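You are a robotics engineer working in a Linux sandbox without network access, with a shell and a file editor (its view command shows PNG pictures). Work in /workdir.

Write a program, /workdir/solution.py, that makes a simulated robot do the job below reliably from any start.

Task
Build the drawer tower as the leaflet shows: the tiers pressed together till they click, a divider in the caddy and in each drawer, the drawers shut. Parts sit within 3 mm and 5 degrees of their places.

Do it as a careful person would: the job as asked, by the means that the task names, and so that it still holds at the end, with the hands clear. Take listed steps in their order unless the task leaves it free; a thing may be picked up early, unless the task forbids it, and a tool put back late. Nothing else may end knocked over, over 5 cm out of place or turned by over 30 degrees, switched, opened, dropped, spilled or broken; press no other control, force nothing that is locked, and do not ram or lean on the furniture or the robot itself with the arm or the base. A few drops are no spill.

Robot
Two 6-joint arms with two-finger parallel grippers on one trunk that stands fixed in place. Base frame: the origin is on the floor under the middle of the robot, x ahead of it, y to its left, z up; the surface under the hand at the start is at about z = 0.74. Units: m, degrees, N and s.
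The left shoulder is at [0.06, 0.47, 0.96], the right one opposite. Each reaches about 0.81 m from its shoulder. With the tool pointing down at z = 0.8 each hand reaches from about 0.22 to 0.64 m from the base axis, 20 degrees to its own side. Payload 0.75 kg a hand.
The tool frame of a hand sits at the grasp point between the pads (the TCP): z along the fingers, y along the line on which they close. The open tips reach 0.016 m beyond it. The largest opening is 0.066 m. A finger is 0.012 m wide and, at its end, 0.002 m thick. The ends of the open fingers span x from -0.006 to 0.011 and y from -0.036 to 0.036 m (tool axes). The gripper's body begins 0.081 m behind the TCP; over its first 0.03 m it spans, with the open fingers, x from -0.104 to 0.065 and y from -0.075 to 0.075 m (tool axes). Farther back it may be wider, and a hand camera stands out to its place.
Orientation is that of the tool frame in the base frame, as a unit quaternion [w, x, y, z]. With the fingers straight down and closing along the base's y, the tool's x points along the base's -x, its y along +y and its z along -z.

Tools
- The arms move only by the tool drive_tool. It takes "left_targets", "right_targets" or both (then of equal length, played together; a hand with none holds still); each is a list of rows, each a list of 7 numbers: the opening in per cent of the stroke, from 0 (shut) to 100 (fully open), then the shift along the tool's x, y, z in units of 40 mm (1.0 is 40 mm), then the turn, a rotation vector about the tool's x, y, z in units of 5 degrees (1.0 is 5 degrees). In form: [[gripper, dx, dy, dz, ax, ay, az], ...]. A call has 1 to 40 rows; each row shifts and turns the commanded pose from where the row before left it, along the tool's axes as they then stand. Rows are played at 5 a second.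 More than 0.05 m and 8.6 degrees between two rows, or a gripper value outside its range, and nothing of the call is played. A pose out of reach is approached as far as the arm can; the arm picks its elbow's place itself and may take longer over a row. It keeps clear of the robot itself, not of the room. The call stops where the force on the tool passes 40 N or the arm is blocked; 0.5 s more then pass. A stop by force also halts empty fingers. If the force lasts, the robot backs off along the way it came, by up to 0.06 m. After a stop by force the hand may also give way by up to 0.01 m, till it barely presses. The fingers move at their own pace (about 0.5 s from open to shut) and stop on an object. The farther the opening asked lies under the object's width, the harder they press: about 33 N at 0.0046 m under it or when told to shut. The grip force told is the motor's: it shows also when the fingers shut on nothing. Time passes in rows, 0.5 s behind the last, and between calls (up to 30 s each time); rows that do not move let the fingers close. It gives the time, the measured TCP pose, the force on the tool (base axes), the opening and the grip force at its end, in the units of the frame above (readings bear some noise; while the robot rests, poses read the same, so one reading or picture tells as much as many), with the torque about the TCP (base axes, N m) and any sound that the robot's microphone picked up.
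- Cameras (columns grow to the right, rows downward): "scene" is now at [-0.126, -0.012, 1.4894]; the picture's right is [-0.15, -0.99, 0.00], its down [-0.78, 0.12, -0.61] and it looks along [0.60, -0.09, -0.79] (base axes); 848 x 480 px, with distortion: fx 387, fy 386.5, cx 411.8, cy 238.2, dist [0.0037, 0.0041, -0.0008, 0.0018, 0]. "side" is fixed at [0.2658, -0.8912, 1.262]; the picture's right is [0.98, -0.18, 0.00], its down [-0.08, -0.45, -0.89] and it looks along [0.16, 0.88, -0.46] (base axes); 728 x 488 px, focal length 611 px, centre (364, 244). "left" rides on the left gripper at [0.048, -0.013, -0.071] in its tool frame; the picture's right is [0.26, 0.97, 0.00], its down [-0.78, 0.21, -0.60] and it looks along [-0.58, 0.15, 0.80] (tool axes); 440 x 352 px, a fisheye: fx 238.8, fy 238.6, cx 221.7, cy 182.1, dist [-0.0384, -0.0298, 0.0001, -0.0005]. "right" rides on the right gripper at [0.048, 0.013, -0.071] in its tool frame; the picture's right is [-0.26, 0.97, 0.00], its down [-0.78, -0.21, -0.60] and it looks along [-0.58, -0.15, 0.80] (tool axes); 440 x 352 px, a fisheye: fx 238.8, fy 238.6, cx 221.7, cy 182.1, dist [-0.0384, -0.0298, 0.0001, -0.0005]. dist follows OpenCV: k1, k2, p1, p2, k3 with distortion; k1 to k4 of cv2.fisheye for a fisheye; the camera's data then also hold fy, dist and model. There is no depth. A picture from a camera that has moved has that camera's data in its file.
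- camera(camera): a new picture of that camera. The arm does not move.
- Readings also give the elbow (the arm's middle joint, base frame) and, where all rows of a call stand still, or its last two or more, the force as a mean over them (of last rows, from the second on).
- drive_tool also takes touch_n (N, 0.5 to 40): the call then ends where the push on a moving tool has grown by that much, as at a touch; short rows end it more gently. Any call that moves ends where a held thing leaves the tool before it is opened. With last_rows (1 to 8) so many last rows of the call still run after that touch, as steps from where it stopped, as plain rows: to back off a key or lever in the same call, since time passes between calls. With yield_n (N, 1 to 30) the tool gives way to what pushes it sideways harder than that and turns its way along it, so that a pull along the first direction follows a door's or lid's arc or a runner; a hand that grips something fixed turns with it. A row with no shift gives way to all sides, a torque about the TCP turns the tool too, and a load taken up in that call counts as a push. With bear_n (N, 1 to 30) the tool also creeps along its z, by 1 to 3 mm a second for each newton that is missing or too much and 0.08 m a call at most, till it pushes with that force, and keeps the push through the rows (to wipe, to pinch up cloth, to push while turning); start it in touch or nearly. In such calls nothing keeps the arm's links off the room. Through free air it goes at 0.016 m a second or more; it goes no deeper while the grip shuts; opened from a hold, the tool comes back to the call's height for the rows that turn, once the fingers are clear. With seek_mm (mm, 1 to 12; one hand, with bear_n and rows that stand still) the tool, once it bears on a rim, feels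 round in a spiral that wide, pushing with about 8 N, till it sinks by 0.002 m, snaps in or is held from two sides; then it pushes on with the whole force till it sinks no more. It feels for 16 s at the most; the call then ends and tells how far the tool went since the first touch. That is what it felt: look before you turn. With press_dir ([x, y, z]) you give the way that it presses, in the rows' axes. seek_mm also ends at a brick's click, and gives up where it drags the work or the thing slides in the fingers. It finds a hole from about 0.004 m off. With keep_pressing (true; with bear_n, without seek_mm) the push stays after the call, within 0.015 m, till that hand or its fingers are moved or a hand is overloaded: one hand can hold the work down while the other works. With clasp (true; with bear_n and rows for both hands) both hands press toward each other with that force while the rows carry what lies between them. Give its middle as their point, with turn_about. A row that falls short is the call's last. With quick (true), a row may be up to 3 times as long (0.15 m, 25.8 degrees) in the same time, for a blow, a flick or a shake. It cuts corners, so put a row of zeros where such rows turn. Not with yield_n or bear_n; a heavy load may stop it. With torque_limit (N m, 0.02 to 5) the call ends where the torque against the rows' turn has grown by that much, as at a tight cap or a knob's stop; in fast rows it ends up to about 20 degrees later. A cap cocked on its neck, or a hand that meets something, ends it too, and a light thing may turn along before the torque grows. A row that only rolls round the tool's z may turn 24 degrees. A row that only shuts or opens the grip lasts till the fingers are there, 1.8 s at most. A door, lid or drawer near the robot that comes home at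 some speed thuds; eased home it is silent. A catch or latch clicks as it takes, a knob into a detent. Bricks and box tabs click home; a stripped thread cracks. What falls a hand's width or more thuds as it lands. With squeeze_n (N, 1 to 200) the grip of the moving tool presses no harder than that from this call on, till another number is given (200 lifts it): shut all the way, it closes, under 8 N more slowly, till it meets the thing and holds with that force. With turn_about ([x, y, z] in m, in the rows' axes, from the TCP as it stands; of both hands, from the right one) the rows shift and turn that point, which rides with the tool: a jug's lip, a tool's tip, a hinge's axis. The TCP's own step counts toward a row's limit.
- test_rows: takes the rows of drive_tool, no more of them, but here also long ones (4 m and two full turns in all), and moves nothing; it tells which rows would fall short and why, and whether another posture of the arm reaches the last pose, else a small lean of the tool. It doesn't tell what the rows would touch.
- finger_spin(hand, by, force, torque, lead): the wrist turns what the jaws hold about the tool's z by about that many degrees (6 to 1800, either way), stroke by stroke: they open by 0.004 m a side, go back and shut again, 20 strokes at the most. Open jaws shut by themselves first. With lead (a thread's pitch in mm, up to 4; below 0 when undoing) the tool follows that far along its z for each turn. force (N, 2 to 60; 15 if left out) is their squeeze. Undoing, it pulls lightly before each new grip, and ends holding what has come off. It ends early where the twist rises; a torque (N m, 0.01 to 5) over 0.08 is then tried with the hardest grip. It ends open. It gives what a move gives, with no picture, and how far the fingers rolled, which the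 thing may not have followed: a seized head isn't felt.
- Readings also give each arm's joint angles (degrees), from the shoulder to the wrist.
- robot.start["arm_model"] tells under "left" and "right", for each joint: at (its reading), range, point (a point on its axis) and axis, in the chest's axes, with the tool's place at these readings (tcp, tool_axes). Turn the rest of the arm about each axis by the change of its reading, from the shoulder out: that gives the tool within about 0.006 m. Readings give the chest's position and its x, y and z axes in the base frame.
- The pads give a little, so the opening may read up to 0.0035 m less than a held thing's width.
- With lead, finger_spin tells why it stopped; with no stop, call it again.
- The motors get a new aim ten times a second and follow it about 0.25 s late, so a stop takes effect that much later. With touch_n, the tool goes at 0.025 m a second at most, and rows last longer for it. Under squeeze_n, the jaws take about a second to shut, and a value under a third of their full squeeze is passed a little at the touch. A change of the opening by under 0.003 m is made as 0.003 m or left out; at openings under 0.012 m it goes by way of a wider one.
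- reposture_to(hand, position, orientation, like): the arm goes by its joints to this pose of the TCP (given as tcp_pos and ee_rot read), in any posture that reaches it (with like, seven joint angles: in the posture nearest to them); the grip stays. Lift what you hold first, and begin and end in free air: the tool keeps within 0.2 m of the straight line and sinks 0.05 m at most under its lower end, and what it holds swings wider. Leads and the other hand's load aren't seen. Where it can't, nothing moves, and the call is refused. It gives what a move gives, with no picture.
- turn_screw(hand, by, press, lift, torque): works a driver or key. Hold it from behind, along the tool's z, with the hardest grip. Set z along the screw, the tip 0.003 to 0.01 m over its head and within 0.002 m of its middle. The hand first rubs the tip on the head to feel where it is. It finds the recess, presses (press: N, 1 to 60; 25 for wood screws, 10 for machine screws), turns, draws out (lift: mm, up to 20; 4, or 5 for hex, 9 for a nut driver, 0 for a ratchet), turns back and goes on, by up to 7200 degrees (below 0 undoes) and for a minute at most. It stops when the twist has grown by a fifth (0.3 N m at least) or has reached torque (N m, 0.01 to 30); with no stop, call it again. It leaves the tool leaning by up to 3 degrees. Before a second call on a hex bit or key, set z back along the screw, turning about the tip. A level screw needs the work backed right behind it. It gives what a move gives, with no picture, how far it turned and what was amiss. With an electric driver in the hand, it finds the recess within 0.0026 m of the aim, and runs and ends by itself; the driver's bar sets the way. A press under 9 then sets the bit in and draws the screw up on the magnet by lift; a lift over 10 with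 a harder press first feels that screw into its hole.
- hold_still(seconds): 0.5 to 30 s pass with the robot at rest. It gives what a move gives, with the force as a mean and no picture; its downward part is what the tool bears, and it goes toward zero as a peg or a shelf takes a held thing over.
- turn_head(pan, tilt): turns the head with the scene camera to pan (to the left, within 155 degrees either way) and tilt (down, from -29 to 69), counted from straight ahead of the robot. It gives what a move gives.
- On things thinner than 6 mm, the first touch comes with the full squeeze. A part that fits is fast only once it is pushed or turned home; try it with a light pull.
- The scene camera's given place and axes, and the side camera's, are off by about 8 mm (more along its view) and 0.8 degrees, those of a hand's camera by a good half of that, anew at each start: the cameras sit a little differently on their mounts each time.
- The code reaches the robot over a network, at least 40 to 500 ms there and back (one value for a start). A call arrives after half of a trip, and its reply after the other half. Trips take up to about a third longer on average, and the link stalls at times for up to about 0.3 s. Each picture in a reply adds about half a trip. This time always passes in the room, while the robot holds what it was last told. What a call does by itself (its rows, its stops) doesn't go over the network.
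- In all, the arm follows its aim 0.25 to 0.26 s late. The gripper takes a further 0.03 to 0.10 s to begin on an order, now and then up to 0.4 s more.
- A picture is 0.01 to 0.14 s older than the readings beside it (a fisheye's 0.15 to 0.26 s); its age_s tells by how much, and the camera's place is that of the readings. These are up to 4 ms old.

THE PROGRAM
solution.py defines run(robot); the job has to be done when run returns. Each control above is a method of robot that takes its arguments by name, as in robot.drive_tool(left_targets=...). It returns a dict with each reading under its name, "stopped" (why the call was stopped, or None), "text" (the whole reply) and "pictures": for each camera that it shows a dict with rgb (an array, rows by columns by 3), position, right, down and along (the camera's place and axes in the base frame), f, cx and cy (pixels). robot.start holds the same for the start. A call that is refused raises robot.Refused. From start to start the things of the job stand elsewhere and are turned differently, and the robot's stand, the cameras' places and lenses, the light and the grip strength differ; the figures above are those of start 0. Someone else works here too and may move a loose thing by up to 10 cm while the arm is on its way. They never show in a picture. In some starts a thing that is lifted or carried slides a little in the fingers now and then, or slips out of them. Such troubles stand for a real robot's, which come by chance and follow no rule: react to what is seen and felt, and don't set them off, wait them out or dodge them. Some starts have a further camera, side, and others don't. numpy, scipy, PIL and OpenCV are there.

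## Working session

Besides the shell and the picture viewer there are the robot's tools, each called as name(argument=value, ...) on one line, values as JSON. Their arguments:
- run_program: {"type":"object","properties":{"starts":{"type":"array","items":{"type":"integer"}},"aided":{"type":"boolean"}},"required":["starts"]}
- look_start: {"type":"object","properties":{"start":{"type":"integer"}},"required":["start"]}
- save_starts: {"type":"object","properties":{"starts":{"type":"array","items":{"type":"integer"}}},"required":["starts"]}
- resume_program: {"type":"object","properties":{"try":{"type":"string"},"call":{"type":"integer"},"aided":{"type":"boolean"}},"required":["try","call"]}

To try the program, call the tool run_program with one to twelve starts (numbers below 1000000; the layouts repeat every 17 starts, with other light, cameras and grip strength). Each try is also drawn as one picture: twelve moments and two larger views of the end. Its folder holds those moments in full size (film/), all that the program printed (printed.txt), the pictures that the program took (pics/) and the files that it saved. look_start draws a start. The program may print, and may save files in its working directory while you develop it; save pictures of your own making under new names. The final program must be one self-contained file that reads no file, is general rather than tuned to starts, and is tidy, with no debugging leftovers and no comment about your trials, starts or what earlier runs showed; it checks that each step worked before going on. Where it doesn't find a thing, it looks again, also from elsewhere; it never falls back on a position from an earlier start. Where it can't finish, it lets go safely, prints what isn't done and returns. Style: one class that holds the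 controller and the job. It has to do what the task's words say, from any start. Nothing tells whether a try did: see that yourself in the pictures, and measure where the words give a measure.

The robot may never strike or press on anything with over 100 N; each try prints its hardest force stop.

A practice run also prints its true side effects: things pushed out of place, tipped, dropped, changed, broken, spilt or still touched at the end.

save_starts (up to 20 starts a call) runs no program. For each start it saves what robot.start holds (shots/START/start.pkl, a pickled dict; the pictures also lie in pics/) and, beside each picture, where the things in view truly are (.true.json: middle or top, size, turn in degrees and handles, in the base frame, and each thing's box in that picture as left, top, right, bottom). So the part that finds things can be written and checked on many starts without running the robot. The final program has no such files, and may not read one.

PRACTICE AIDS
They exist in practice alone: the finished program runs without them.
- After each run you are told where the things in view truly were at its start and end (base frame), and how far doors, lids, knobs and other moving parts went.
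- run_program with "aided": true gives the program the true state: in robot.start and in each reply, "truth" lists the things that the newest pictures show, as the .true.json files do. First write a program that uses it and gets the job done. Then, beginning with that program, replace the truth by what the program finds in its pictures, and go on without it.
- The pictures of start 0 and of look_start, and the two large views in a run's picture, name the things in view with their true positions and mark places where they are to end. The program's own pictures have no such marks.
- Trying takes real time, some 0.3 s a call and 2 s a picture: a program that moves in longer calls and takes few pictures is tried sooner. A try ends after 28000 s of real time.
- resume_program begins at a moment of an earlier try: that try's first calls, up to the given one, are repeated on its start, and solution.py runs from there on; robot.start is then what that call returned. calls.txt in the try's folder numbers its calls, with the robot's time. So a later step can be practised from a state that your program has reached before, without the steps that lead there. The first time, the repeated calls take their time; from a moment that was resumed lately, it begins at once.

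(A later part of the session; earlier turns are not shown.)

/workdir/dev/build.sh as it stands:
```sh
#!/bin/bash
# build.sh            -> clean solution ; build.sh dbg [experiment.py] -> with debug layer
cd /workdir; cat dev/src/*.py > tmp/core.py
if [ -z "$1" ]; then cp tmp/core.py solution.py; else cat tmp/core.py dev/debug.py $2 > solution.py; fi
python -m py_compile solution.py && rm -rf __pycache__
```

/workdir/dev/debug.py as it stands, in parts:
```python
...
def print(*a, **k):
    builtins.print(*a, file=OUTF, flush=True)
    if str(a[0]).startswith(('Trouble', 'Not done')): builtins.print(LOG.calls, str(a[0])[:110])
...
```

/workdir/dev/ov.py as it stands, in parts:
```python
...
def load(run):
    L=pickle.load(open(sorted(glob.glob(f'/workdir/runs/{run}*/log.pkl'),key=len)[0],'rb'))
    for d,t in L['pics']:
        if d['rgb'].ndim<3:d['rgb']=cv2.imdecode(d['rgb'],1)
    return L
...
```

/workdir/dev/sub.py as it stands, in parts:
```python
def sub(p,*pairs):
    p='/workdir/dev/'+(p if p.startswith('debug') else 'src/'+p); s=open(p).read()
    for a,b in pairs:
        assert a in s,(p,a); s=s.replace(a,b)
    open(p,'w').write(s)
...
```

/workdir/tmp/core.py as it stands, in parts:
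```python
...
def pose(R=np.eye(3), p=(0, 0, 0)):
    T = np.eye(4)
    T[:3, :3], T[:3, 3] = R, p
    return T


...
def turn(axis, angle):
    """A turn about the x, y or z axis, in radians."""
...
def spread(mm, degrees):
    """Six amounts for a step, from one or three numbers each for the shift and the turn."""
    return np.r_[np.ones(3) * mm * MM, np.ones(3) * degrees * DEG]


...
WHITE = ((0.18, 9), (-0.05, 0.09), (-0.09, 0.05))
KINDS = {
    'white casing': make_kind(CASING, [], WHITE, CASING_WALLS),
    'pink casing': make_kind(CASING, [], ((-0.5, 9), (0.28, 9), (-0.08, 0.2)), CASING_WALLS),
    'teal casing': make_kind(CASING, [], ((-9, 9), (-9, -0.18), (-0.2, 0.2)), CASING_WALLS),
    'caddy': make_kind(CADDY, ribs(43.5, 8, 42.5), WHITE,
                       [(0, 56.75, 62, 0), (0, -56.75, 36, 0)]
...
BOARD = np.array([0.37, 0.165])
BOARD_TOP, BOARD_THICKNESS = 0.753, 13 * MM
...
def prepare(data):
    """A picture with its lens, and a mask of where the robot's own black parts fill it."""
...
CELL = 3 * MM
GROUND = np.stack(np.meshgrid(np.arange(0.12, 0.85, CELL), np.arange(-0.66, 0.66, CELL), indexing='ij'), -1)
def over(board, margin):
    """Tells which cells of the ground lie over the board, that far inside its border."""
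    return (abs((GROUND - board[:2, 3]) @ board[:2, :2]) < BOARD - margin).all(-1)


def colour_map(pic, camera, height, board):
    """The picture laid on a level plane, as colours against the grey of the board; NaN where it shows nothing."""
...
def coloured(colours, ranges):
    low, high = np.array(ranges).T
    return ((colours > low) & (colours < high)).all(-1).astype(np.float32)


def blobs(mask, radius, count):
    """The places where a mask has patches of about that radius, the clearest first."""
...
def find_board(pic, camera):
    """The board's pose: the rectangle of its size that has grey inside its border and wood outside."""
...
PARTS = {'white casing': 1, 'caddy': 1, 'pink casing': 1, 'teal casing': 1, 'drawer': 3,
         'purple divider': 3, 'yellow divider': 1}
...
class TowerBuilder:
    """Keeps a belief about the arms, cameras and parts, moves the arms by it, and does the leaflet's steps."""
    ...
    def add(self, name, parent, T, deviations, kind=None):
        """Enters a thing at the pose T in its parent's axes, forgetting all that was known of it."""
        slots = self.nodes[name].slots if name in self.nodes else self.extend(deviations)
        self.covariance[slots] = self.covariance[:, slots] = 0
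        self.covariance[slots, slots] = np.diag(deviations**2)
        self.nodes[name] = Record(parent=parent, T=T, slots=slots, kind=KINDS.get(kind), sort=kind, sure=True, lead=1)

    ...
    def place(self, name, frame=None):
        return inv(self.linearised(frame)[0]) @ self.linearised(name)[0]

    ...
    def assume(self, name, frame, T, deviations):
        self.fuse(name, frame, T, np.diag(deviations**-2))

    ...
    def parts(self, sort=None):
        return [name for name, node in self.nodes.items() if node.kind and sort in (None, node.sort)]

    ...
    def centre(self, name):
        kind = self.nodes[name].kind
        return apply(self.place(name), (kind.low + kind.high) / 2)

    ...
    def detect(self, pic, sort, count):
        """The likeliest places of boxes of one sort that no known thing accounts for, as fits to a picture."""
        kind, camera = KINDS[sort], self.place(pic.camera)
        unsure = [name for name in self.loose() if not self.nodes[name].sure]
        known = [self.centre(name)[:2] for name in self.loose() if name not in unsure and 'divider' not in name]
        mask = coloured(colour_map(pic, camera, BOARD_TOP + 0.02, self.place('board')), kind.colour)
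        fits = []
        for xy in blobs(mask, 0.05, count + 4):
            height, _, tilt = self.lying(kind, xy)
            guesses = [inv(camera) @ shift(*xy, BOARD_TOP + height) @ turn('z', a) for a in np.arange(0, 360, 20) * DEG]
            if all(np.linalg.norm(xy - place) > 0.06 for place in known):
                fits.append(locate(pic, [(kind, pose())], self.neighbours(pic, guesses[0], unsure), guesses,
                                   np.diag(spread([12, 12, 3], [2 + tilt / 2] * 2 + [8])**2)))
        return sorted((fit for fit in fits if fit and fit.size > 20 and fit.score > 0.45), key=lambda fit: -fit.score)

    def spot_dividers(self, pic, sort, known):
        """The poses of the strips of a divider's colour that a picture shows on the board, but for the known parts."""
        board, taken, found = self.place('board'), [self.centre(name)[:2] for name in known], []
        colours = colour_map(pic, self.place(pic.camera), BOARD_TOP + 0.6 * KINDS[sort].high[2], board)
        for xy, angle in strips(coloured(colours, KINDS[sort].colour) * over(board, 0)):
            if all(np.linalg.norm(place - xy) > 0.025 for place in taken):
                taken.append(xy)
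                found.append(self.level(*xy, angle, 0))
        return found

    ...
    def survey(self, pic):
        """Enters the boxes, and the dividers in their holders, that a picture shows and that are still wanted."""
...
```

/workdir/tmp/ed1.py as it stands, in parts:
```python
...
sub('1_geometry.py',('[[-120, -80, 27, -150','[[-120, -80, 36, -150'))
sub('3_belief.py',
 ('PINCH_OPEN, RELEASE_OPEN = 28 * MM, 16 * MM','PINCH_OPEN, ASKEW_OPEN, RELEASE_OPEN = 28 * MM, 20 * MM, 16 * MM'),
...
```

```bash
cd /workdir && cat dev/src/2_vision.py; cat dev/ov.py; ls dev
```

```text
# ---------------------------------------------------------------- vision

TAPS = np.arange(-10, 10.1, 0.5)
BLUR = 1.1
HUE = np.float32([[0.12, 0], [0.12, -4], [0.12, 4]])  # mostly blue against green, in which the dividers stand out
RANDOM = np.random.default_rng(0)


def prepare(data):
    """A picture with its lens, and a mask of where the robot's own black parts fill it."""
    rgb = np.asarray(data['rgb'], np.float32)
    smooth = cv2.GaussianBlur(rgb, (0, 0), 1.0)
    bright = smooth.max(2)
    level = np.percentile(bright, 70)
    dark = (bright < 0.42 * level) & (bright - smooth.min(2) < 0.12 * level)
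    blind = cv2.dilate(cv2.morphologyEx(dark.astype(np.uint8), cv2.MORPH_OPEN, np.ones((7, 7))), np.ones((7, 7)))
    blind[:4] = blind[-4:] = blind[:, :4] = blind[:, -4:] = 1
    axes = Rotation.from_matrix(np.array([data['right'], data['down'], data['along']]).T).as_matrix()
    return Record(rgb=rgb, smooth=smooth, level=level, blind=blind, read=pose(axes, data['position']),
                  focal=np.array([data['f'], data.get('fy', data['f'])]), centre=np.array([data['cx'], data['cy']]),
                  dist=np.asarray(data.get('dist', np.zeros(5)), float), fisheye=data.get('model') == 'fisheye')


def project(pic, points):
    """The pixels of points given in the camera's axes."""
    x, y, z = np.moveaxis(points, -1, 0)
    k = pic.dist
    if pic.fisheye:
        r = np.hypot(x, y) + 1e-12
        t = np.minimum(np.arctan2(r, z), 1.3)
        scale = t * (1 + t**2 * (k[0] + t**2 * (k[1] + t**2 * (k[2] + t**2 * k[3])))) / r
        u, v = x * scale, y * scale
    else:
        x, y = x / np.maximum(z, 1e-3), y / np.maximum(z, 1e-3)
        r2 = np.minimum(x * x + y * y, 3)
        scale = 1 + r2 * (k[0] + r2 * (k[1] + r2 * k[4]))
        u = x * scale + 2 * k[2] * x * y + k[3] * (r2 + 2 * x * x)
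        v = y * scale + k[2] * (r2 + 2 * y * y) + 2 * k[3] * x * y
    return np.stack([u, v], -1) * pic.focal + pic.centre


def sample(image, uv):
    return cv2.remap(image, uv.astype(np.float32), None, cv2.INTER_LINEAR, borderMode=cv2.BORDER_REPLICATE)


def in_sight(pic, uv):
    x, y = np.moveaxis(np.rint(uv).astype(int), -1, 0)
    return pic.blind[y.clip(0, len(pic.blind) - 1), x.clip(0, pic.blind.shape[1] - 1)] == 0


def visible_edges(pic, bodies, k):
    """The edge points of body k that the camera can see, of a plate only the outline.

    Bodies are (shape, pose in the camera's axes).
    """
    shape, T = bodies[k]
    facing = np.einsum('nsi,ni->ns', shape.sides, unit(inv(T)[:3, 3] - shape.points))
    points = apply(T, shape.points)
    shown = np.where(shape.concave, facing.min(1) > 0.05, facing.max(1) > 0.02) & (points[:, 2] > 0.01)
    keep = np.flatnonzero(shown & (facing.min(1) <= 0.02) if shape.plate else shown)
    for other, place in bodies:
        back = inv(place)
        keep = keep[~hides(other, back[:3, 3], apply(back, points[keep]))]
    points = points[keep]
    uv = project(pic, points)
    slope = np.stack([project(pic, points + d) - uv for d in np.eye(3) * 1e-5], -1) / 1e-5
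    tangent = np.einsum('nij,nj->ni', slope, shape.along[keep] @ T[:3, :3].T) * shape.step
    return points, uv, slope, tangent, shape.concave[keep], shape.edge[keep] + 10000 * k, np.full(len(keep), k)


def trace(pic, bodies, count, reach):
    """Searches across the edges of the first count bodies, up to reach pixels to either side.

    Each edge point is matched together with its nearest parallel neighbours, so that a thin rim counts as one
    feature. The other bodies only hide edges. Gives None if next to nothing is in sight.
    """
    points, uv, slope, tangent, concave, edge, body = map(
        np.concatenate, zip(*(visible_edges(pic, bodies, k) for k in range(len(bodies)))))
    length, tangent = np.linalg.norm(tangent, axis=1), unit(tangent)
    normal = tangent @ [[0, 1], [-1, 0]]
    own = np.flatnonzero((body < count) & in_sight(pic, uv))
    if len(own) < 8:
        return None
    cos, sin = tangent[own] @ tangent.T, normal[own] @ tangent.T
    sideways, across = (axis[own] @ uv.T - (axis[own] * uv[own]).sum(1)[:, None] for axis in (tangent, normal))
    across -= sideways * sin / np.where(abs(cos) > 0.9, cos, 1)
    near = (abs(cos) > 0.9) & (abs(sideways) < 0.6 * length) & (abs(across) < 6) & (edge[own, None] != edge)
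    crowded = (near & (body >= count) & (abs(across) < 3.5)).any(1)
    near &= body < count
    steps = np.c_[np.where(near & (across < -0.3), across, -99).max(1), np.zeros(len(own)),
                  np.where(near & (across > 0.3), across, 99).min(1)]
    there = abs(steps) < 50
    uv, normal, length = uv[own], normal[own], np.minimum(length[own], 8)
    weight = length / 6 / there.sum(1) * np.where(concave[own], 0.4, 1) * np.where(crowded, 0.25, 1)

    low, high = (steps * there).min(1)[:, None], (steps * there).max(1)[:, None]
    window = np.clip(np.minimum(TAPS - low, high - TAPS) / 2 + 2.5, 0, 1)
    basis = erf((TAPS[:, None] - steps[:, None]) / (BLUR * 2**0.5)) / 2 * there[:, None]
    for trend in (np.ones_like(window), TAPS - (low + high) / 2):
        share = np.einsum('nki,nk->ni', basis, trend * window) / (trend**2 * window).sum(1)[:, None]
        basis -= trend[..., None] * share[:, None]
    weighted = (basis * window[..., None]).transpose(0, 2, 1)
    filters = np.linalg.solve(np.linalg.cholesky(weighted @ basis + 0.03 * np.eye(3)), weighted).astype(np.float32)

    line = uv[:, None] + np.arange(-reach - 10, reach + 10.1, 0.5)[:, None] * normal[:, None]
    aside = (tangent[own] * length[:, None] / 3)[:, None]
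    profile = sum(sample(pic.rgb, line + k * aside) for k in (-1, 0, 1)) / 3
    profile = profile @ HUE if bodies[0][0].plate else profile
    slid = np.lib.stride_tricks.sliding_window_view(profile, len(TAPS), axis=1)
    energy = ((slid @ filters.transpose(0, 2, 1)[:, None])**2).sum((2, 3)) * in_sight(pic, line[:, 20:-20])
    around = cv2.dilate(energy, np.ones((1, 17)))
    score = energy / (around + (0.15 * pic.level)**2) * np.sqrt(energy / (around + 1e-6))
    a, b, c = energy[:, :-2], energy[:, 1:-1], energy[:, 2:]
    heights = score[:, 1:-1] * ((b > a) & (b >= c) & (a > 0) & (c > 0))
    best = np.argsort(-heights, axis=1)[:, :4]
    a, b, c, heights = (np.take_along_axis(v, best, 1) for v in (a, b, c, heights))
    peaks = (best + 1) / 2 - reach + 0.25 * np.clip((a - c) / np.minimum(a - 2 * b + c, -1e-9), -1, 1)

    root = bodies[0][1]
    pull = np.einsum('ni,nij->nj', normal, slope[own]) @ root[:3, :3]
    return Record(uv=uv, normal=normal, edge=edge[own], weight=weight, score=score, peaks=peaks, heights=heights,
                  reach=reach, jacobian=np.c_[pull, np.cross(apply(inv(root), points[own]), pull)])


def match(found, steps, width):
    """For trial steps of the traced body: where each edge point is drawn to, and how strongly."""
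    pull = found.heights * np.exp(-0.5 * ((found.peaks - (steps @ found.jacobian.T)[..., None]) / width)**2)
    total = pull.sum(-1) + 1e-12
    return (pull * found.peaks).sum(-1) / total, found.weight * total / (total + 0.3)


def search(found, mean, covariance, widths, crowd):
    """The step that lays the traced edges best on the picture's, with its worth under the prior."""
    J, prior = found.jacobian, np.linalg.inv(covariance)
    metric = (J.T * found.weight) @ J / found.weight.sum()

    def ranked(steps, score):
        k = np.rint((steps @ J.T + found.reach) * 2).astype(int) + 1
        value = np.pad(score, ((0, 0), (1, 1)))[np.arange(len(J)), k.clip(0, score.shape[1] + 1)] @ found.weight
        worth = value - 0.5 * (((steps - mean) @ prior) * (steps - mean)).sum(1)
        order = np.argsort(-worth)[:crowd // 15]
        return steps[order], worth[order[0]], value[order[0]]

    def drawn(steps, width):
        target, weight = match(found, steps, width)
        stiffness = (J.T * weight[:, None]) @ J / width**2 + prior
        return np.linalg.solve(stiffness, ((weight * target) @ J / width**2 + prior @ mean)[..., None])[..., 0]

    def scattered(size, width):
        return RANDOM.normal(size=(size, 6)) @ np.linalg.cholesky(np.linalg.inv(6 * metric / width**2 + prior)).T

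    steps = np.r_[np.zeros((1, 6)), scattered(2 * crowd, found.reach * 0.8)]
    for width in widths:
        bell = -0.5 * (np.arange(-5 * width, 5 * width + 1)[None] / 2 / width)**2
        score = np.exp(grey_dilation(np.log(found.score + 1e-6), structure=bell))
        steps = ranked(steps, score)[0]
        steps = ranked(np.r_[steps, np.repeat(steps, 15, 0) + scattered(15 * len(steps), width)], score)[0]
        steps = np.r_[steps, drawn(drawn(steps, width), width)]
    for width in (1.2, 1, 0.8, 0.7):
        steps = drawn(steps, width)
    steps, worth, value = ranked(steps, found.score)
    return steps[0], worth / (found.weight.sum() + 2), value / (found.weight.sum() + 2)


def locate(pic, group, others, guesses, covariance):
    """Fits a rigid group of parts, each (kind, pose in the first one's axes), from one or more guessed poses.

    Gives the best pose in the camera's axes, its score from 0 to 1, and what the edges alone tell about it.
    """
    def traced(T, reach, fine):
        close = fine and np.linalg.norm(T[:3, 3]) < 0.3
        bodies = [(kind.fine if close else kind.coarse, place)
                  for kind, place in [(kind, T @ local) for kind, local in group] + others]
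        return trace(pic, bodies, len(group), reach)

    def improved(fits, reach, widths, crowd, keep):
        better = []
        for fit in fits:
            found = traced(fit.T, reach, crowd > 300)
            if found:
                step, worth, score = search(found, gap(fit.T, fit.guess), covariance, widths, crowd)
                better.append(Record(T=nudge(fit.T, step), guess=fit.guess, worth=worth, score=score))
        return sorted(better, key=lambda fit: -fit.worth)[:keep]

    first = traced(guesses[0], 2, False)
    doubt = np.sqrt(((first.jacobian @ covariance) * first.jacobian).sum(1).mean()) if first else 10
    fits = [Record(T=T, guess=T) for T in guesses]
    if doubt > 9:
        draws = RANDOM.multivariate_normal(np.zeros(6), covariance, int(min(doubt**2 / 16, 40)))
        fits += [Record(T=nudge(T, step), guess=T) for T in guesses for step in draws]
    if doubt > 2.5 or len(fits) > 1:
        fits = improved(fits, int(np.clip(3 * doubt, 8, 22)), (4, 2, 1), 150, 4)
    fits = improved(fits, 10, (3, 2, 1), 600, 1)
    found = fits and traced(fits[0].T, 3, True)
    if not found:
        return None
    fit = fits[0]
    step, _, score = search(found, gap(fit.T, fit.guess), covariance, (), 15)
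    target, weight = match(found, step, 0.9)
    _, edge = np.unique(found.edge, return_inverse=True)
    model_error = 0.25 * MM * np.linalg.norm(found.jacobian[:, :3], axis=1)
    weight = weight / (0.5**2 + (0.35**2 + model_error**2) * np.bincount(edge, weight)[edge] / 2)
    J = found.jacobian.T * weight
    return Record(T=nudge(fit.T, step), score=score, size=found.weight.sum(), found=found, step=step,
                  information=J @ found.jacobian, evidence=J @ (target - found.jacobian @ step))


def locate_fingertips(pic, mount, opening):
    """How far the fingertips lie, in the tool's axes, from where the camera's given mount puts them."""
    runs = (((30, 0, 0), (0, 0, 0), 10), ((0, 0, 0), (0, 1, 0), 6), ((0, 1, 1), (30, 1, 1), 12))
    points, along = [], []
    for side, (a, b, n) in itertools.product((-1, 1), runs):
        a, b = ((finger_edge(*end) + [0, opening / 2, 0]) * [1, side, 1] for end in (a, b))
        points += [a + (b - a) * (i + 0.5) / n for i in range(n)]
        along += [(b - a) * side] * n
    points, view = np.array(points), inv(mount)
    outward = unit(project(pic, apply(view, points + 0.01 * np.array(along))) - project(pic, apply(view, points)))
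    outward = outward @ [[0, -1], [1, 0]]
    light = np.clip(pic.smooth.max(2) / pic.level, 0.2, 0.75)
    best = np.zeros(3)
    for scatter, width in ((6, 5), (2, 3), (1, 2), (0.4, 1.5), (0.15, 1.5)):
        trials = best + RANDOM.normal(size=(2000, 3)) * scatter * MM
        uv = project(pic, apply(view, points + trials[:, None]))
        contrast = (sample(light, uv + width * outward) - sample(light, uv - width * outward)).mean(1)
        best = trials[contrast.argmax()]
    return best, contrast.max()


CELL = 3 * MM
GROUND = np.stack(np.meshgrid(np.arange(0.12, 0.85, CELL), np.arange(-0.66, 0.66, CELL), indexing='ij'), -1)


def over(board, margin):
    """Tells which cells of the ground lie over the board, that far inside its border."""
    return (abs((GROUND - board[:2, 3]) @ board[:2, :2]) < BOARD - margin).all(-1)


def colour_map(pic, camera, height, board):
    """The picture laid on a level plane, as colours against the grey of the board; NaN where it shows nothing."""
    points = apply(inv(camera), np.dstack([GROUND, np.full(GROUND.shape[:2], height)]))
    uv = project(pic, points)
    shown = (unit(points)[..., 2] > 0.5) & ((uv > 0) & (uv < pic.blind.shape[::-1])).all(-1)
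    seen = np.log(sample(pic.smooth, uv) + 6)
    seen -= np.median(seen[shown & in_sight(pic, uv) & over(board, np.array([0.12, 0.06]))], 0)
    seen[~shown] = np.nan
    return np.dstack([seen.mean(2), seen[..., 0] - seen[..., 1], seen[..., 2] - seen[..., 1]])


def coloured(colours, ranges):
    low, high = np.array(ranges).T
    return ((colours > low) & (colours < high)).all(-1).astype(np.float32)


def blobs(mask, radius, count):
    """The places where a mask has patches of about that radius, the clearest first."""
    inner, outer = (cv2.GaussianBlur(mask, (0, 0), k * radius / CELL) for k in (0.55, 1.2))
    reach = np.minimum(*(np.linalg.norm(GROUND - SHOULDER[hand][:2], axis=-1) for hand in HANDS))
    strength, places = (inner - outer) * (reach < 0.8), []
    while len(places) < count and strength.max() > 0.06:
        places.append(GROUND[np.unravel_index(strength.argmax(), strength.shape)])
        strength[np.linalg.norm(GROUND - places[-1], axis=-1) < 1.6 * radius] = 0
    return places


def find_board(pic, camera):
    """The board's pose: the rectangle of its size that has grey inside its border and wood outside."""
    colours = colour_map(pic, camera, BOARD_TOP, shift(0.43) @ turn('z', -np.pi / 2))
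    grey = coloured(colours, ((-0.4, 0.2), (-0.08, 0.08), (-0.08, 0.08)))
    wood = coloured(colours, ((-0.6, 0.6), (0.14, 0.4), (-0.55, -0.2)))
    offsets = np.stack(np.meshgrid(*[np.arange(-136, 137) * CELL] * 2, indexing='ij'), -1)
    best = (-np.inf, None)
    for angle in np.arange(-120, -59, 1.5) * DEG:
        outside = (abs(offsets @ turn('z', angle)[:2, :2]) - BOARD).max(-1)
        kernel = ((outside < 0) & (outside > -0.03)) * 1.0 - ((outside > 0) & (outside < 0.015))
        fit = cv2.filter2D(grey - wood, -1, kernel, borderType=cv2.BORDER_CONSTANT)
        if fit.max() > best[0]:
            best = fit.max(), shift(*GROUND[np.unravel_index(fit.argmax(), fit.shape)], BOARD_TOP) @ turn('z', angle)
    return best[1]


def strips(mask):
    """The middles and headings of a mask's long patches, the largest first."""
    count, labels = cv2.connectedComponents(mask.astype(np.uint8))
    found = []
    for patch in sorted((GROUND[labels == k] for k in range(1, count)), key=len, reverse=True):
        if len(patch) > 25:
            along = np.linalg.eigh(np.cov(patch.T))[1][:, 1]
            found.append((patch.mean(0), np.arctan2(along[1], along[0])))
    return found
"""ov.py RUN f1 f2 ... [-z zoom] [-r refit with current code] [-raw] -> tmp/ov.png: fits overlaid, cropped."""
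import sys,pickle,glob,numpy as np,cv2
sys.path.insert(0,'/workdir/tmp')
from core import *
def load(run):
    L=pickle.load(open(sorted(glob.glob(f'/workdir/runs/{run}*/log.pkl'),key=len)[0],'rb'))
    for d,t in L['pics']:
        if d['rgb'].ndim<3:d['rgb']=cv2.imdecode(d['rgb'],1)
    return L
def kinds(l):return [(KINDS[k],T) for k,T in l]
def refit(L,i):
    f=L['fits'][i];return locate(prepare(L['pics'][f['pic']][0]),kinds(f['group']),kinds(f['others']),f['guesses'],f['cov'])
def tile(L,i,size=420,re=False,raw=False,pad=25):
    f=L['fits'][i];pic=prepare(L['pics'][f['pic']][0]);T=f['T'] if f['T'] is not None else f['guesses'][0];sc=f['score']
    if re:
        r=refit(L,i);T,sc=(r.T,r.score) if r else (T,0)
    bodies=[(k.fine,T@l) for k,l in kinds(f['group'])]+[(k.fine,l) for k,l in kinds(f['others'])]
    fo=trace(pic,bodies,len(f['group']),3)
    uv=fo.uv if fo else project(pic,T[None,:3,3])
    lo,hi=uv.min(0)-pad,uv.max(0)+pad;c=(lo+hi)/2;z=size/(hi-lo).max()
    M=np.array([[z,0,size/2-z*c[0]],[0,z,size/2-z*c[1]]])
    img=np.clip(pic.rgb*(150/pic.level),0,255).astype(np.uint8)
    im=cv2.warpAffine(img[...,::-1].copy(),M,(size,size),flags=cv2.INTER_CUBIC)
    if fo and not raw:
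        for p,s in zip(uv,fo.score[:,6]):
            cv2.circle(im,tuple(np.rint((M@[*p,1])*8).astype(int)),9,(0,255,0) if s>.45 else (0,0,255),-1,cv2.LINE_AA,3)
    cv2.putText(im,f"f{i} p{f['pic']} {f['tag'][-16:]} {sc or 0:.2f}",(3,14),0,.45,(0,255,255),1,cv2.LINE_AA)
    return im
def sheet(ts,cols=3,name='ov'):
    ts=ts+[np.zeros_like(ts[0])]*(-len(ts)%min(cols,len(ts)))
    cv2.imwrite(f'/workdir/tmp/{name}.png',np.vstack([np.hstack(ts[i:i+cols]) for i in range(0,len(ts),cols)]))
if __name__=='__main__':
    a=sys.argv[1:];L=load(a[0]);ts=[]
    for x in a[1:]:
        if x[0]=='-':continue
        if x[0]=='p':
            pic=prepare(L['pics'][int(x[1:])][0]);im=np.clip(pic.rgb*(150/pic.level),0,255).astype(np.uint8)[...,::-1]
            z=420/im.shape[1];ts.append(cv2.warpAffine(im.copy(),np.array([[z,0,0],[0,z,30.]]),(420,420)));cv2.putText(ts[-1],x,(3,14),0,.45,(0,255,255),1)
        else:ts.append(tile(L,int(x.rstrip('r')),re='-r' in a,raw=x[-1]=='r'))
    sheet(ts)
ajar.py
base.py
bench.py
bench_make.py
build.sh
debug.py
divbench.py
drag.py
draws.py
dry.py
e1.py
e2.py
e3.py
e4.py
e5.py
f1.py
f2.py
f3.py
fake.py
g1.py
g2.py
g3.py
j1.py
j2.py
meet.py
models.py
mont.py
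moves.py
old
ov.py
plan.py
prods.py
pushes.py
rawrel.py
resume.sh
shape.py
show.sh
slack.py
slides.py
src
st.py
sub.py
sum.sh
sweep.py
tagmont.py
tiers.py
verdict.py
vis.py
```

```bash
cd /workdir && python - <<'EOF'
import pickle,cv2,numpy as np
rows=[]
for s in (125,126):
    L=pickle.load(open(f'runs/046_start{s}/log.pkl','rb'))
    print(s,[(f['pic'],f['group'][0][0][:6],round(f['score'] or 0,2),round(f['size'] or 0)) for f in L['fits'][:34] if f['group'][0][0] in('caddy','white casing')])
    ims=[cv2.imdecode(p['rgb'],1) for p,_ in L['pics'][:9]]
    print([i.shape[:2] for i in ims])
    k=[i for i,im in enumerate(ims) if im.shape[1]==848][0]
    r=np.zeros((480,848+440,3),np.uint8); r[:,:848]=ims[k]; r[:352,848:]=ims[k+2]; rows.append(r)
cv2.imwrite('tmp/v.png',np.vstack(rows)[...,::-1])
EOF
```

```text
125 [(4, 'white ', np.float64(0.81), 38), (4, 'white ', np.float64(0.14), 44), (4, 'white ', np.float64(0.35), 30), (4, 'white ', np.float64(0.39), 35), (4, 'white ', np.float64(0.47), 32), (4, 'caddy', np.float64(0.69), 46), (4, 'caddy', np.float64(0.12), 54), (4, 'caddy', np.float64(0.34), 35), (4, 'caddy', np.float64(0.37), 33), (4, 'caddy', np.float64(0.46), 33)]
[(352, 440), (352, 440), (352, 440), (352, 440), (480, 848), (352, 440), (352, 440), (352, 440), (352, 440)]
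126 [(4, 'white ', np.float64(0.81), 39), (4, 'white ', np.float64(0.21), 55), (4, 'white ', np.float64(0.22), 30), (4, 'white ', np.float64(0.35), 28), (4, 'white ', np.float64(0.17), 58), (4, 'caddy', np.float64(0.68), 49), (4, 'caddy', np.float64(0.2), 62), (4, 'caddy', np.float64(0.18), 35), (4, 'caddy', np.float64(0.34), 35), (4, 'caddy', np.float64(0.15), 64), (5, 'caddy', np.float64(0.47), 59), (5, 'caddy', np.float64(0.44), 21), (5, 'caddy', np.float64(0.4), 26), (5, 'caddy', np.float64(0.27), 49), (5, 'caddy', np.float64(0.28), 21), (6, 'caddy', 0, 0), (6, 'caddy', 0, 0), (6, 'caddy', np.float64(0.56), 71)]
[(352, 440), (352, 440), (352, 440), (352, 440), (480, 848), (352, 440), (352, 440), (352, 440), (352, 440)]
```

View /workdir/tmp/v.png

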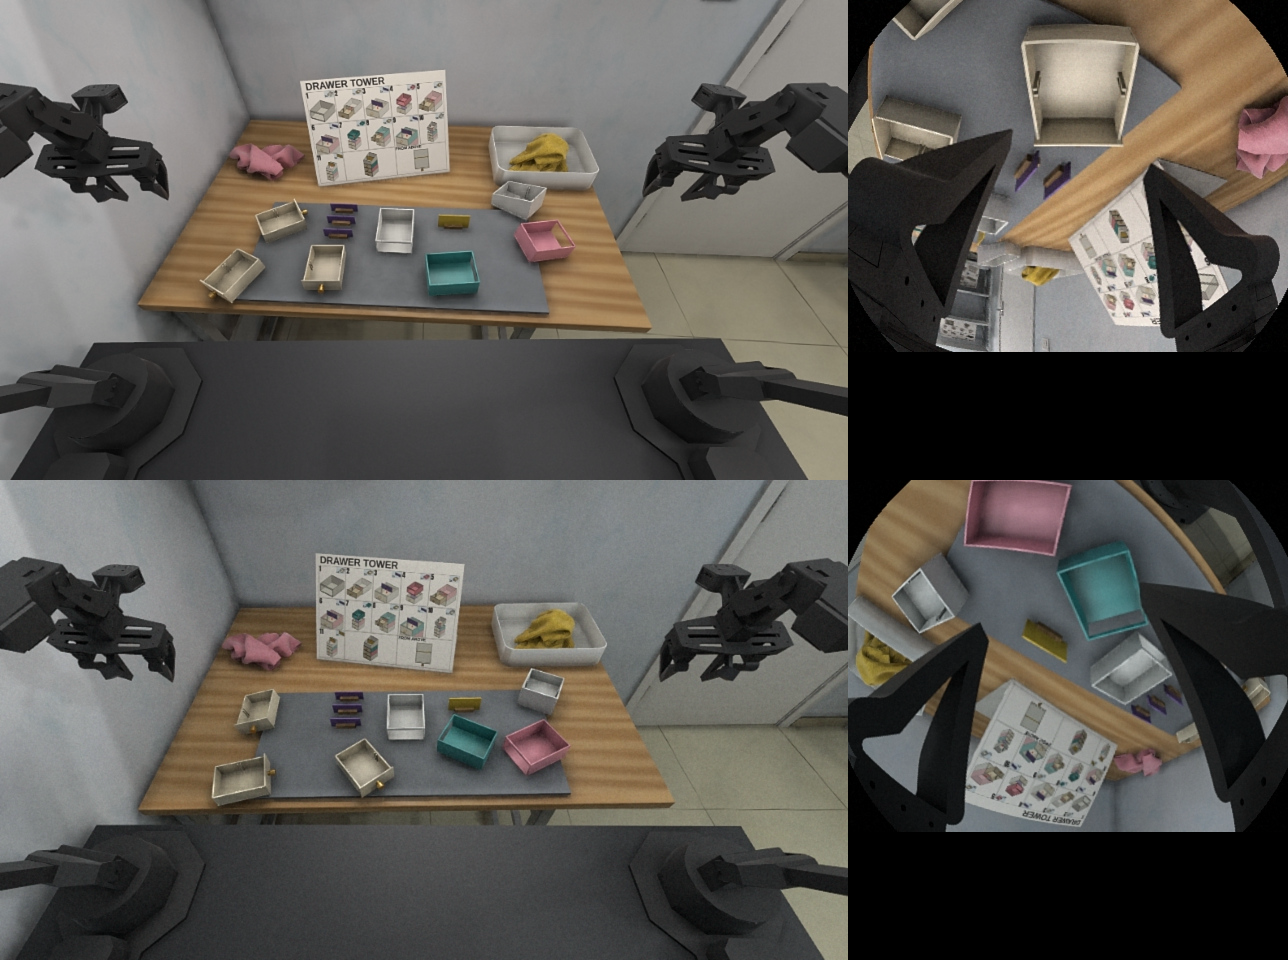

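```bash
cd /workdir && cat > dev/firsts.py <<'EOF'
"""collects first overview pictures with truth -> tmp/firsts.pkl"""
import sys,glob,pickle,cv2
out=[]
for f in sorted(glob.glob('/workdir/runs/*/log.pkl')):
    try: L=pickle.load(open(f,'rb'))
    except Exception: continue
    if not glob.glob(f.replace('log.pkl','state_0.pkl')): continue
    for p in L['pics']:
        if not isinstance(p,tuple): break
        d,t=p
        rgb=cv2.imdecode(d['rgb'],1) if d['rgb'].ndim<3 else d['rgb']
        if rgb.shape[1]==848:
            if t: out.append((f.split('/')[-2],{**d,'rgb':rgb},t))
            break
pickle.dump(out,open('/workdir/tmp/firsts.pkl','wb')); print(len(out))
EOF
python dev/firsts.py; grep -n "colour" dev/src/1_geometry.py | head; grep -n "^WHITE\|^CREAM\|^KINDS" -A3 dev/src/1_geometry.py | head -30; cat > tmp/m.py <<'EOF'
import sys,pickle; sys.path.insert(0,'tmp')
from core import *
F=pickle.load(open('tmp/firsts.pkl','rb')); ims=[]
for name,d,t in F:
    if name[-3:] not in ('125','126'): continue
    pic=prepare(d); B=find_board(pic,pic.read)
    c=colour_map(pic,pic.read,BOARD_TOP+.02,B); m=coloured(c,KINDS['caddy'].colour)
    im=np.dstack([np.clip(np.nan_to_num(c[...,0])*100+90,0,255)]*3).astype(np.uint8); im[m>0,1]=255
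    for xy in blobs(m,.05,5): cv2.circle(im,tuple(np.int32((xy-GROUND[0,0])/CELL)[::-1].tolist()),3,(0,0,255),-1)
    ims.append(im[::-1,::-1])
cv2.imwrite('tmp/v.png',cv2.resize(np.hstack(ims),None,fx=1.4,fy=1.4))
EOF
python tmp/m.py
```

```text
104
214:def make_kind(blocks, extras, colour, walls):
219:                  colour=colour, walls=walls)
237:WHITE = ((0.18, 9), (-0.05, 0.09), (-0.09, 0.05))
238:KINDS = {
239-    'white casing': make_kind(CASING, [], WHITE, CASING_WALLS),
240-    'pink casing': make_kind(CASING, [], ((-0.5, 9), (0.28, 9), (-0.08, 0.2)), CASING_WALLS),
241-    'teal casing': make_kind(CASING, [], ((-9, 9), (-9, -0.18), (-0.2, 0.2)), CASING_WALLS),
```

View /workdir/tmp/v.png

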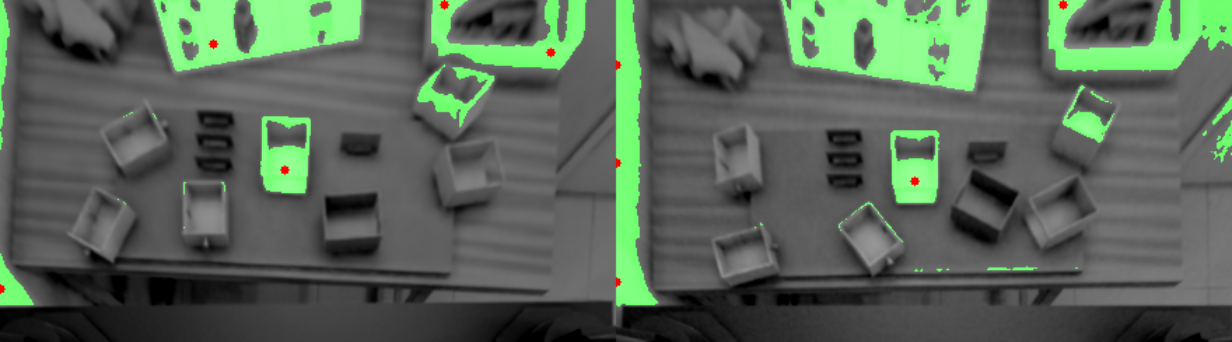

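```bash
cd /workdir && cat > tmp/m.py <<'EOF'
import sys,pickle; sys.path.insert(0,'tmp')
from core import *
F=pickle.load(open('tmp/firsts.pkl','rb'))
def things(t):
    t=t.get('things',t) if isinstance(t,dict) else t
    return [x for v in t.values() for x in (v['things'] if isinstance(v,dict) else v)] if isinstance(t,dict) else t
seen=set(); res={}
for name,d,t in F:
    s=name.split('start')[1]
    if s in seen: continue
    seen.add(s)
    pic=prepare(d); B=find_board(pic,pic.read); c=colour_map(pic,pic.read,BOARD_TOP+.02,B)
    outside=(abs((GROUND-B[:2,3])@B[:2,:2])-BOARD).max(-1)
    for sort in ('caddy',):
        tr=[x for x in things(t) if sort in x['name']]
        if not tr: continue
        for lo in (.18,.12,.08):
          m=coloured(c,((lo,9),)+WHITE[1:])
          for v,w in (('old',1),('ramp',np.clip((0.15-outside)/0.08,0.3,1)),('ramp2',np.clip((0.13-outside)/0.08,0.2,1))):
            bl=blobs(m*w,.05,9); dd=[np.linalg.norm(b-tr[0]['centre'][:2]) for b in bl]; k=int(np.argmin(dd))
            res.setdefault((lo,v),[]).append((k if dd[k]<.06 else 9,dd[k],s))
for k,v in res.items(): print(k,np.bincount([a[0] for a in v],minlength=10),np.round(np.percentile([a[1] for a in v if a[0]<9],[50,90,100])*1e3),[a[2] for a in v if a[0]>3])
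EOF
python tmp/m.py
```

```text
(0.18, 'old') [ 0 48 14 10  3  2  1  1  0  1] [16. 38. 50.] ['40', '68', '75', '77', '102', '125', '126', '135']
(0.18, 'ramp') [ 0 77  1  1  1  0  0  0  0  0] [16. 36. 48.] ['27']
(0.18, 'ramp2') [ 0 76  1  1  0  1  0  1  0  0] [16. 35. 47.] ['114', '122']
(0.12, 'old') [ 1 44 20 11  1  1  1  0  1  0] [17. 36. 49.] ['40', '77', '122', '124']
(0.12, 'ramp') [ 2 68  9  1  0  0  0  0  0  0] [17. 36. 47.] []
(0.12, 'ramp2') [ 5 65  8  2  0  0  0  0  0  0] [16. 36. 47.] []
(0.08, 'old') [ 9 23 24  7  7  7  0  1  0  2] [16. 32. 46.] ['30', '34', '39', '40', '43', '48', '54', '59', '68', '71', '73', '77', '82', '105', '122', '124', '125']
(0.08, 'ramp') [14 45 15  4  2  0  0  0  0  0] [16. 32. 45.] ['27', '122']
(0.08, 'ramp2') [19 43 12  4  1  1  0  0  0  0] [16. 31. 45.] ['27', '34']
```

```bash
cd /workdir && cat > tmp/e.py <<'EOF'
import sys; sys.path.insert(0,'dev')
from sub import *
sub('1_geometry.py',('WHITE = ((0.18, 9)','WHITE = ((0.14, 9)'))
sub('2_vision.py',('''def over(board, margin):
    """Tells which cells of the ground lie over the board, that far inside its border."""
    return (abs((GROUND - board[:2, 3]) @ board[:2, :2]) < BOARD - margin).all(-1)
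''','''def outside(board, margin=0):
    """How far each cell of the ground lies outside the board, or outside a margin within its border."""
    return (abs((GROUND - board[:2, 3]) @ board[:2, :2]) - BOARD + margin).max(-1)
'''),
('& over(board, np.array([0.12, 0.06]))]','& (outside(board, [0.12, 0.06]) < 0)]'),
('''        outside = (abs(offsets @ turn('z', angle)[:2, :2]) - BOARD).max(-1)
        kernel = ((outside < 0) & (outside > -0.03)) * 1.0 - ((outside > 0) & (outside < 0.015))''',
'''        beyond = (abs(offsets @ turn('z', angle)[:2, :2]) - BOARD).max(-1)
        kernel = ((beyond < 0) & (beyond > -0.03)) * 1.0 - ((beyond > 0) & (beyond < 0.015))'''))
sub('3_belief.py',('* over(board, 0))','* (outside(board) < 0))'),
('''        kind, camera = KINDS[sort], self.place(pic.camera)
        unsure''','''        kind, camera, board = KINDS[sort], self.place(pic.camera), self.place('board')
        unsure'''),
('''BOARD_TOP + 0.02, self.place('board')), kind.colour)
        fits = []
        for xy in blobs(mask, 0.05, count + 4):''','''BOARD_TOP + 0.02, board), kind.colour)
        fits = []
        for xy in blobs(mask * np.interp(outside(board), [0.07, 0.125], [1, 0.3]), 0.05, count + 4):'''))
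EOF
python tmp/e.py; dev/build.sh dbg; cat > dev/surveys.py <<'EOF'
import sys,pickle,time; sys.path.insert(0,'/workdir/tmp')
from core import *
from multiprocessing import Pool
F=pickle.load(open('/workdir/tmp/firsts.pkl','rb')); F=list({f[0].split('start')[1]:f for f in F}.values())
def things(t):
    t=t.get('things',t) if isinstance(t,dict) else t
    return [x for v in t.values() for x in (v['things'] if isinstance(v,dict) else v)] if isinstance(t,dict) else t
def one(i):
    name,d,t=F[i]; b=TowerBuilder.__new__(TowerBuilder); b.covariance=np.zeros((0,0)); b.nodes={}; b.arms={}
    b.add('scene camera','head',pose(),spread(9,.8)); pic=prepare(d); pic.camera='scene camera'; b.head=pic.read
    b.add('board',None,find_board(pic,pic.read),spread([30,30,1.5],[.1,.1,3])); b.assume('board',pic.camera,b.place('board',pic.camera),spread([5,5,1e3],[1e3,1e3,1]))
    b.survey(pic); bad=[]
    for sort,count in PARTS.items():
        if len(b.parts(sort))<count: bad.append('missing '+sort)
        for n in b.parts(sort):
            e=min([np.linalg.norm(b.centre(n)[:2]-x['centre'][:2]) for x in things(t) if all(w in x['name'] for w in sort.split())]+[1])
            if e>.035: bad.append(f'{n} {e*1e3:.0f}')
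    return name,bad
if __name__=='__main__':
    with Pool(2) as p: R=p.map(one,range(len(F)))
    print(len(R),[r for r in R if r[1]])
EOF
time OMP_NUM_THREADS=1 OPENBLAS_NUM_THREADS=1 python dev/surveys.py
```

```text
80 [('031_start1', ['white casing 1000']), ('031_start11', ['white casing 1000']), ('031_start0', ['white casing 1000']), ('031_start2', ['white casing 1000']), ('031_start3', ['white casing 1000']), ('031_start4', ['white casing 1000']), ('032_start17', ['white casing 1000']), ('032_start18', ['white casing 1000']), ('032_start19', ['white casing 1000']), ('032_start21', ['white casing 1000']), ('032_start27', ['white casing 1000']), ('032_start28', ['white casing 1000']), ('032_start29', ['white casing 1000']), ('032_start30', ['white casing 1000']), ('032_start32', ['white casing 1000']), ('033_start34', ['white casing 1000']), ('033_start35', ['white casing 1000']), ('033_start36', ['white casing 1000']), ('033_start38', ['white casing 1000']), ('033_start39', ['white casing 1000']), ('033_start40', ['white casing 1000']), ('033_start41', ['white casing 1000']), ('033_start43', ['white casing 1000']), ('033_start44', ['white casing 1000']), ('033_start45', ['white casing 1000']), ('033_start46', ['white casing 1000']), ('033_start48', ['white casing 1000']), ('034_start51', ['white casing 1000']), ('034_start52', ['white casing 1000']), ('034_start53', ['white casing 1000']), ('034_start54', ['white casing 1000']), ('034_start55', ['white casing 1000', 'missing purple divider']), ('034_start59', ['white casing 1000']), ('034_start61', ['white casing 1000']), ('034_start62', ['white casing 1000']), ('034_start63', ['white casing 1000']), ('034_start64', ['white casing 1000', 'teal casing 39']), ('034_start66', ['white casing 1000']), ('034_start67', ['white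 casing 1000']), ('037_start68', ['white casing 1000']), ('037_start69', ['white casing 1000']), ('035_start71', ['white casing 1000']), ('035_start73', ['white casing 1000']), ('035_start75', ['white casing 1000']), ('035_start77', ['white casing 1000']), ('039_start79', ['white casing 1000']), ('037_start81', ['white casing 1000']), ('039_start70', ['white casing 1000']), ('039_start72', ['white casing 1000']), ('036_start78', ['white casing 1000']), ('039_start80', ['white casing 1000']), ('036_start82', ['white casing 1000']), ('038_start83', ['white casing 1000']), ('041_start87', ['white casing 1000']), ('040_start89', ['white casing 1000']), ('041_start96', ['white casing 1000']), ('042_start102', ['white casing 1000']), ('042_start103', ['white casing 1000']), ('042_start104', ['white casing 1000']), ('042_start105', ['white casing 1000']), ('042_start106', ['white casing 1000']), ('042_start112', ['white casing 1000', 'drawer 1 35']), ('042_start113', ['white casing 1000']), ('042_start114', ['white casing 1000']), ('042_start115', ['white casing 1000']), ('042_start116', ['white casing 1000', 'purple divider 3 38']), ('042_start117', ['white casing 1000']), ('042_start118', ['white casing 1000']), ('046_start119', ['white casing 1000']), ('046_start121', ['white casing 1000']), ('046_start122', ['white casing 1000']), ('046_start123', ['white casing 1000']), ('046_start124', ['white casing 1000']), ('046_start125', ['white casing 1000']), ('046_start126', ['white casing 1000']), ('046_start127', ['white casing 1000']), ('046_start128', ['white casing 1000']), ('046_start130', ['white casing 1000']), ('046_start131', ['white casing 1000']), ('046_start135', ['white casing 1000'])]
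real	4m24.641s
user	8m33.767s
sys	0m2.081s
```

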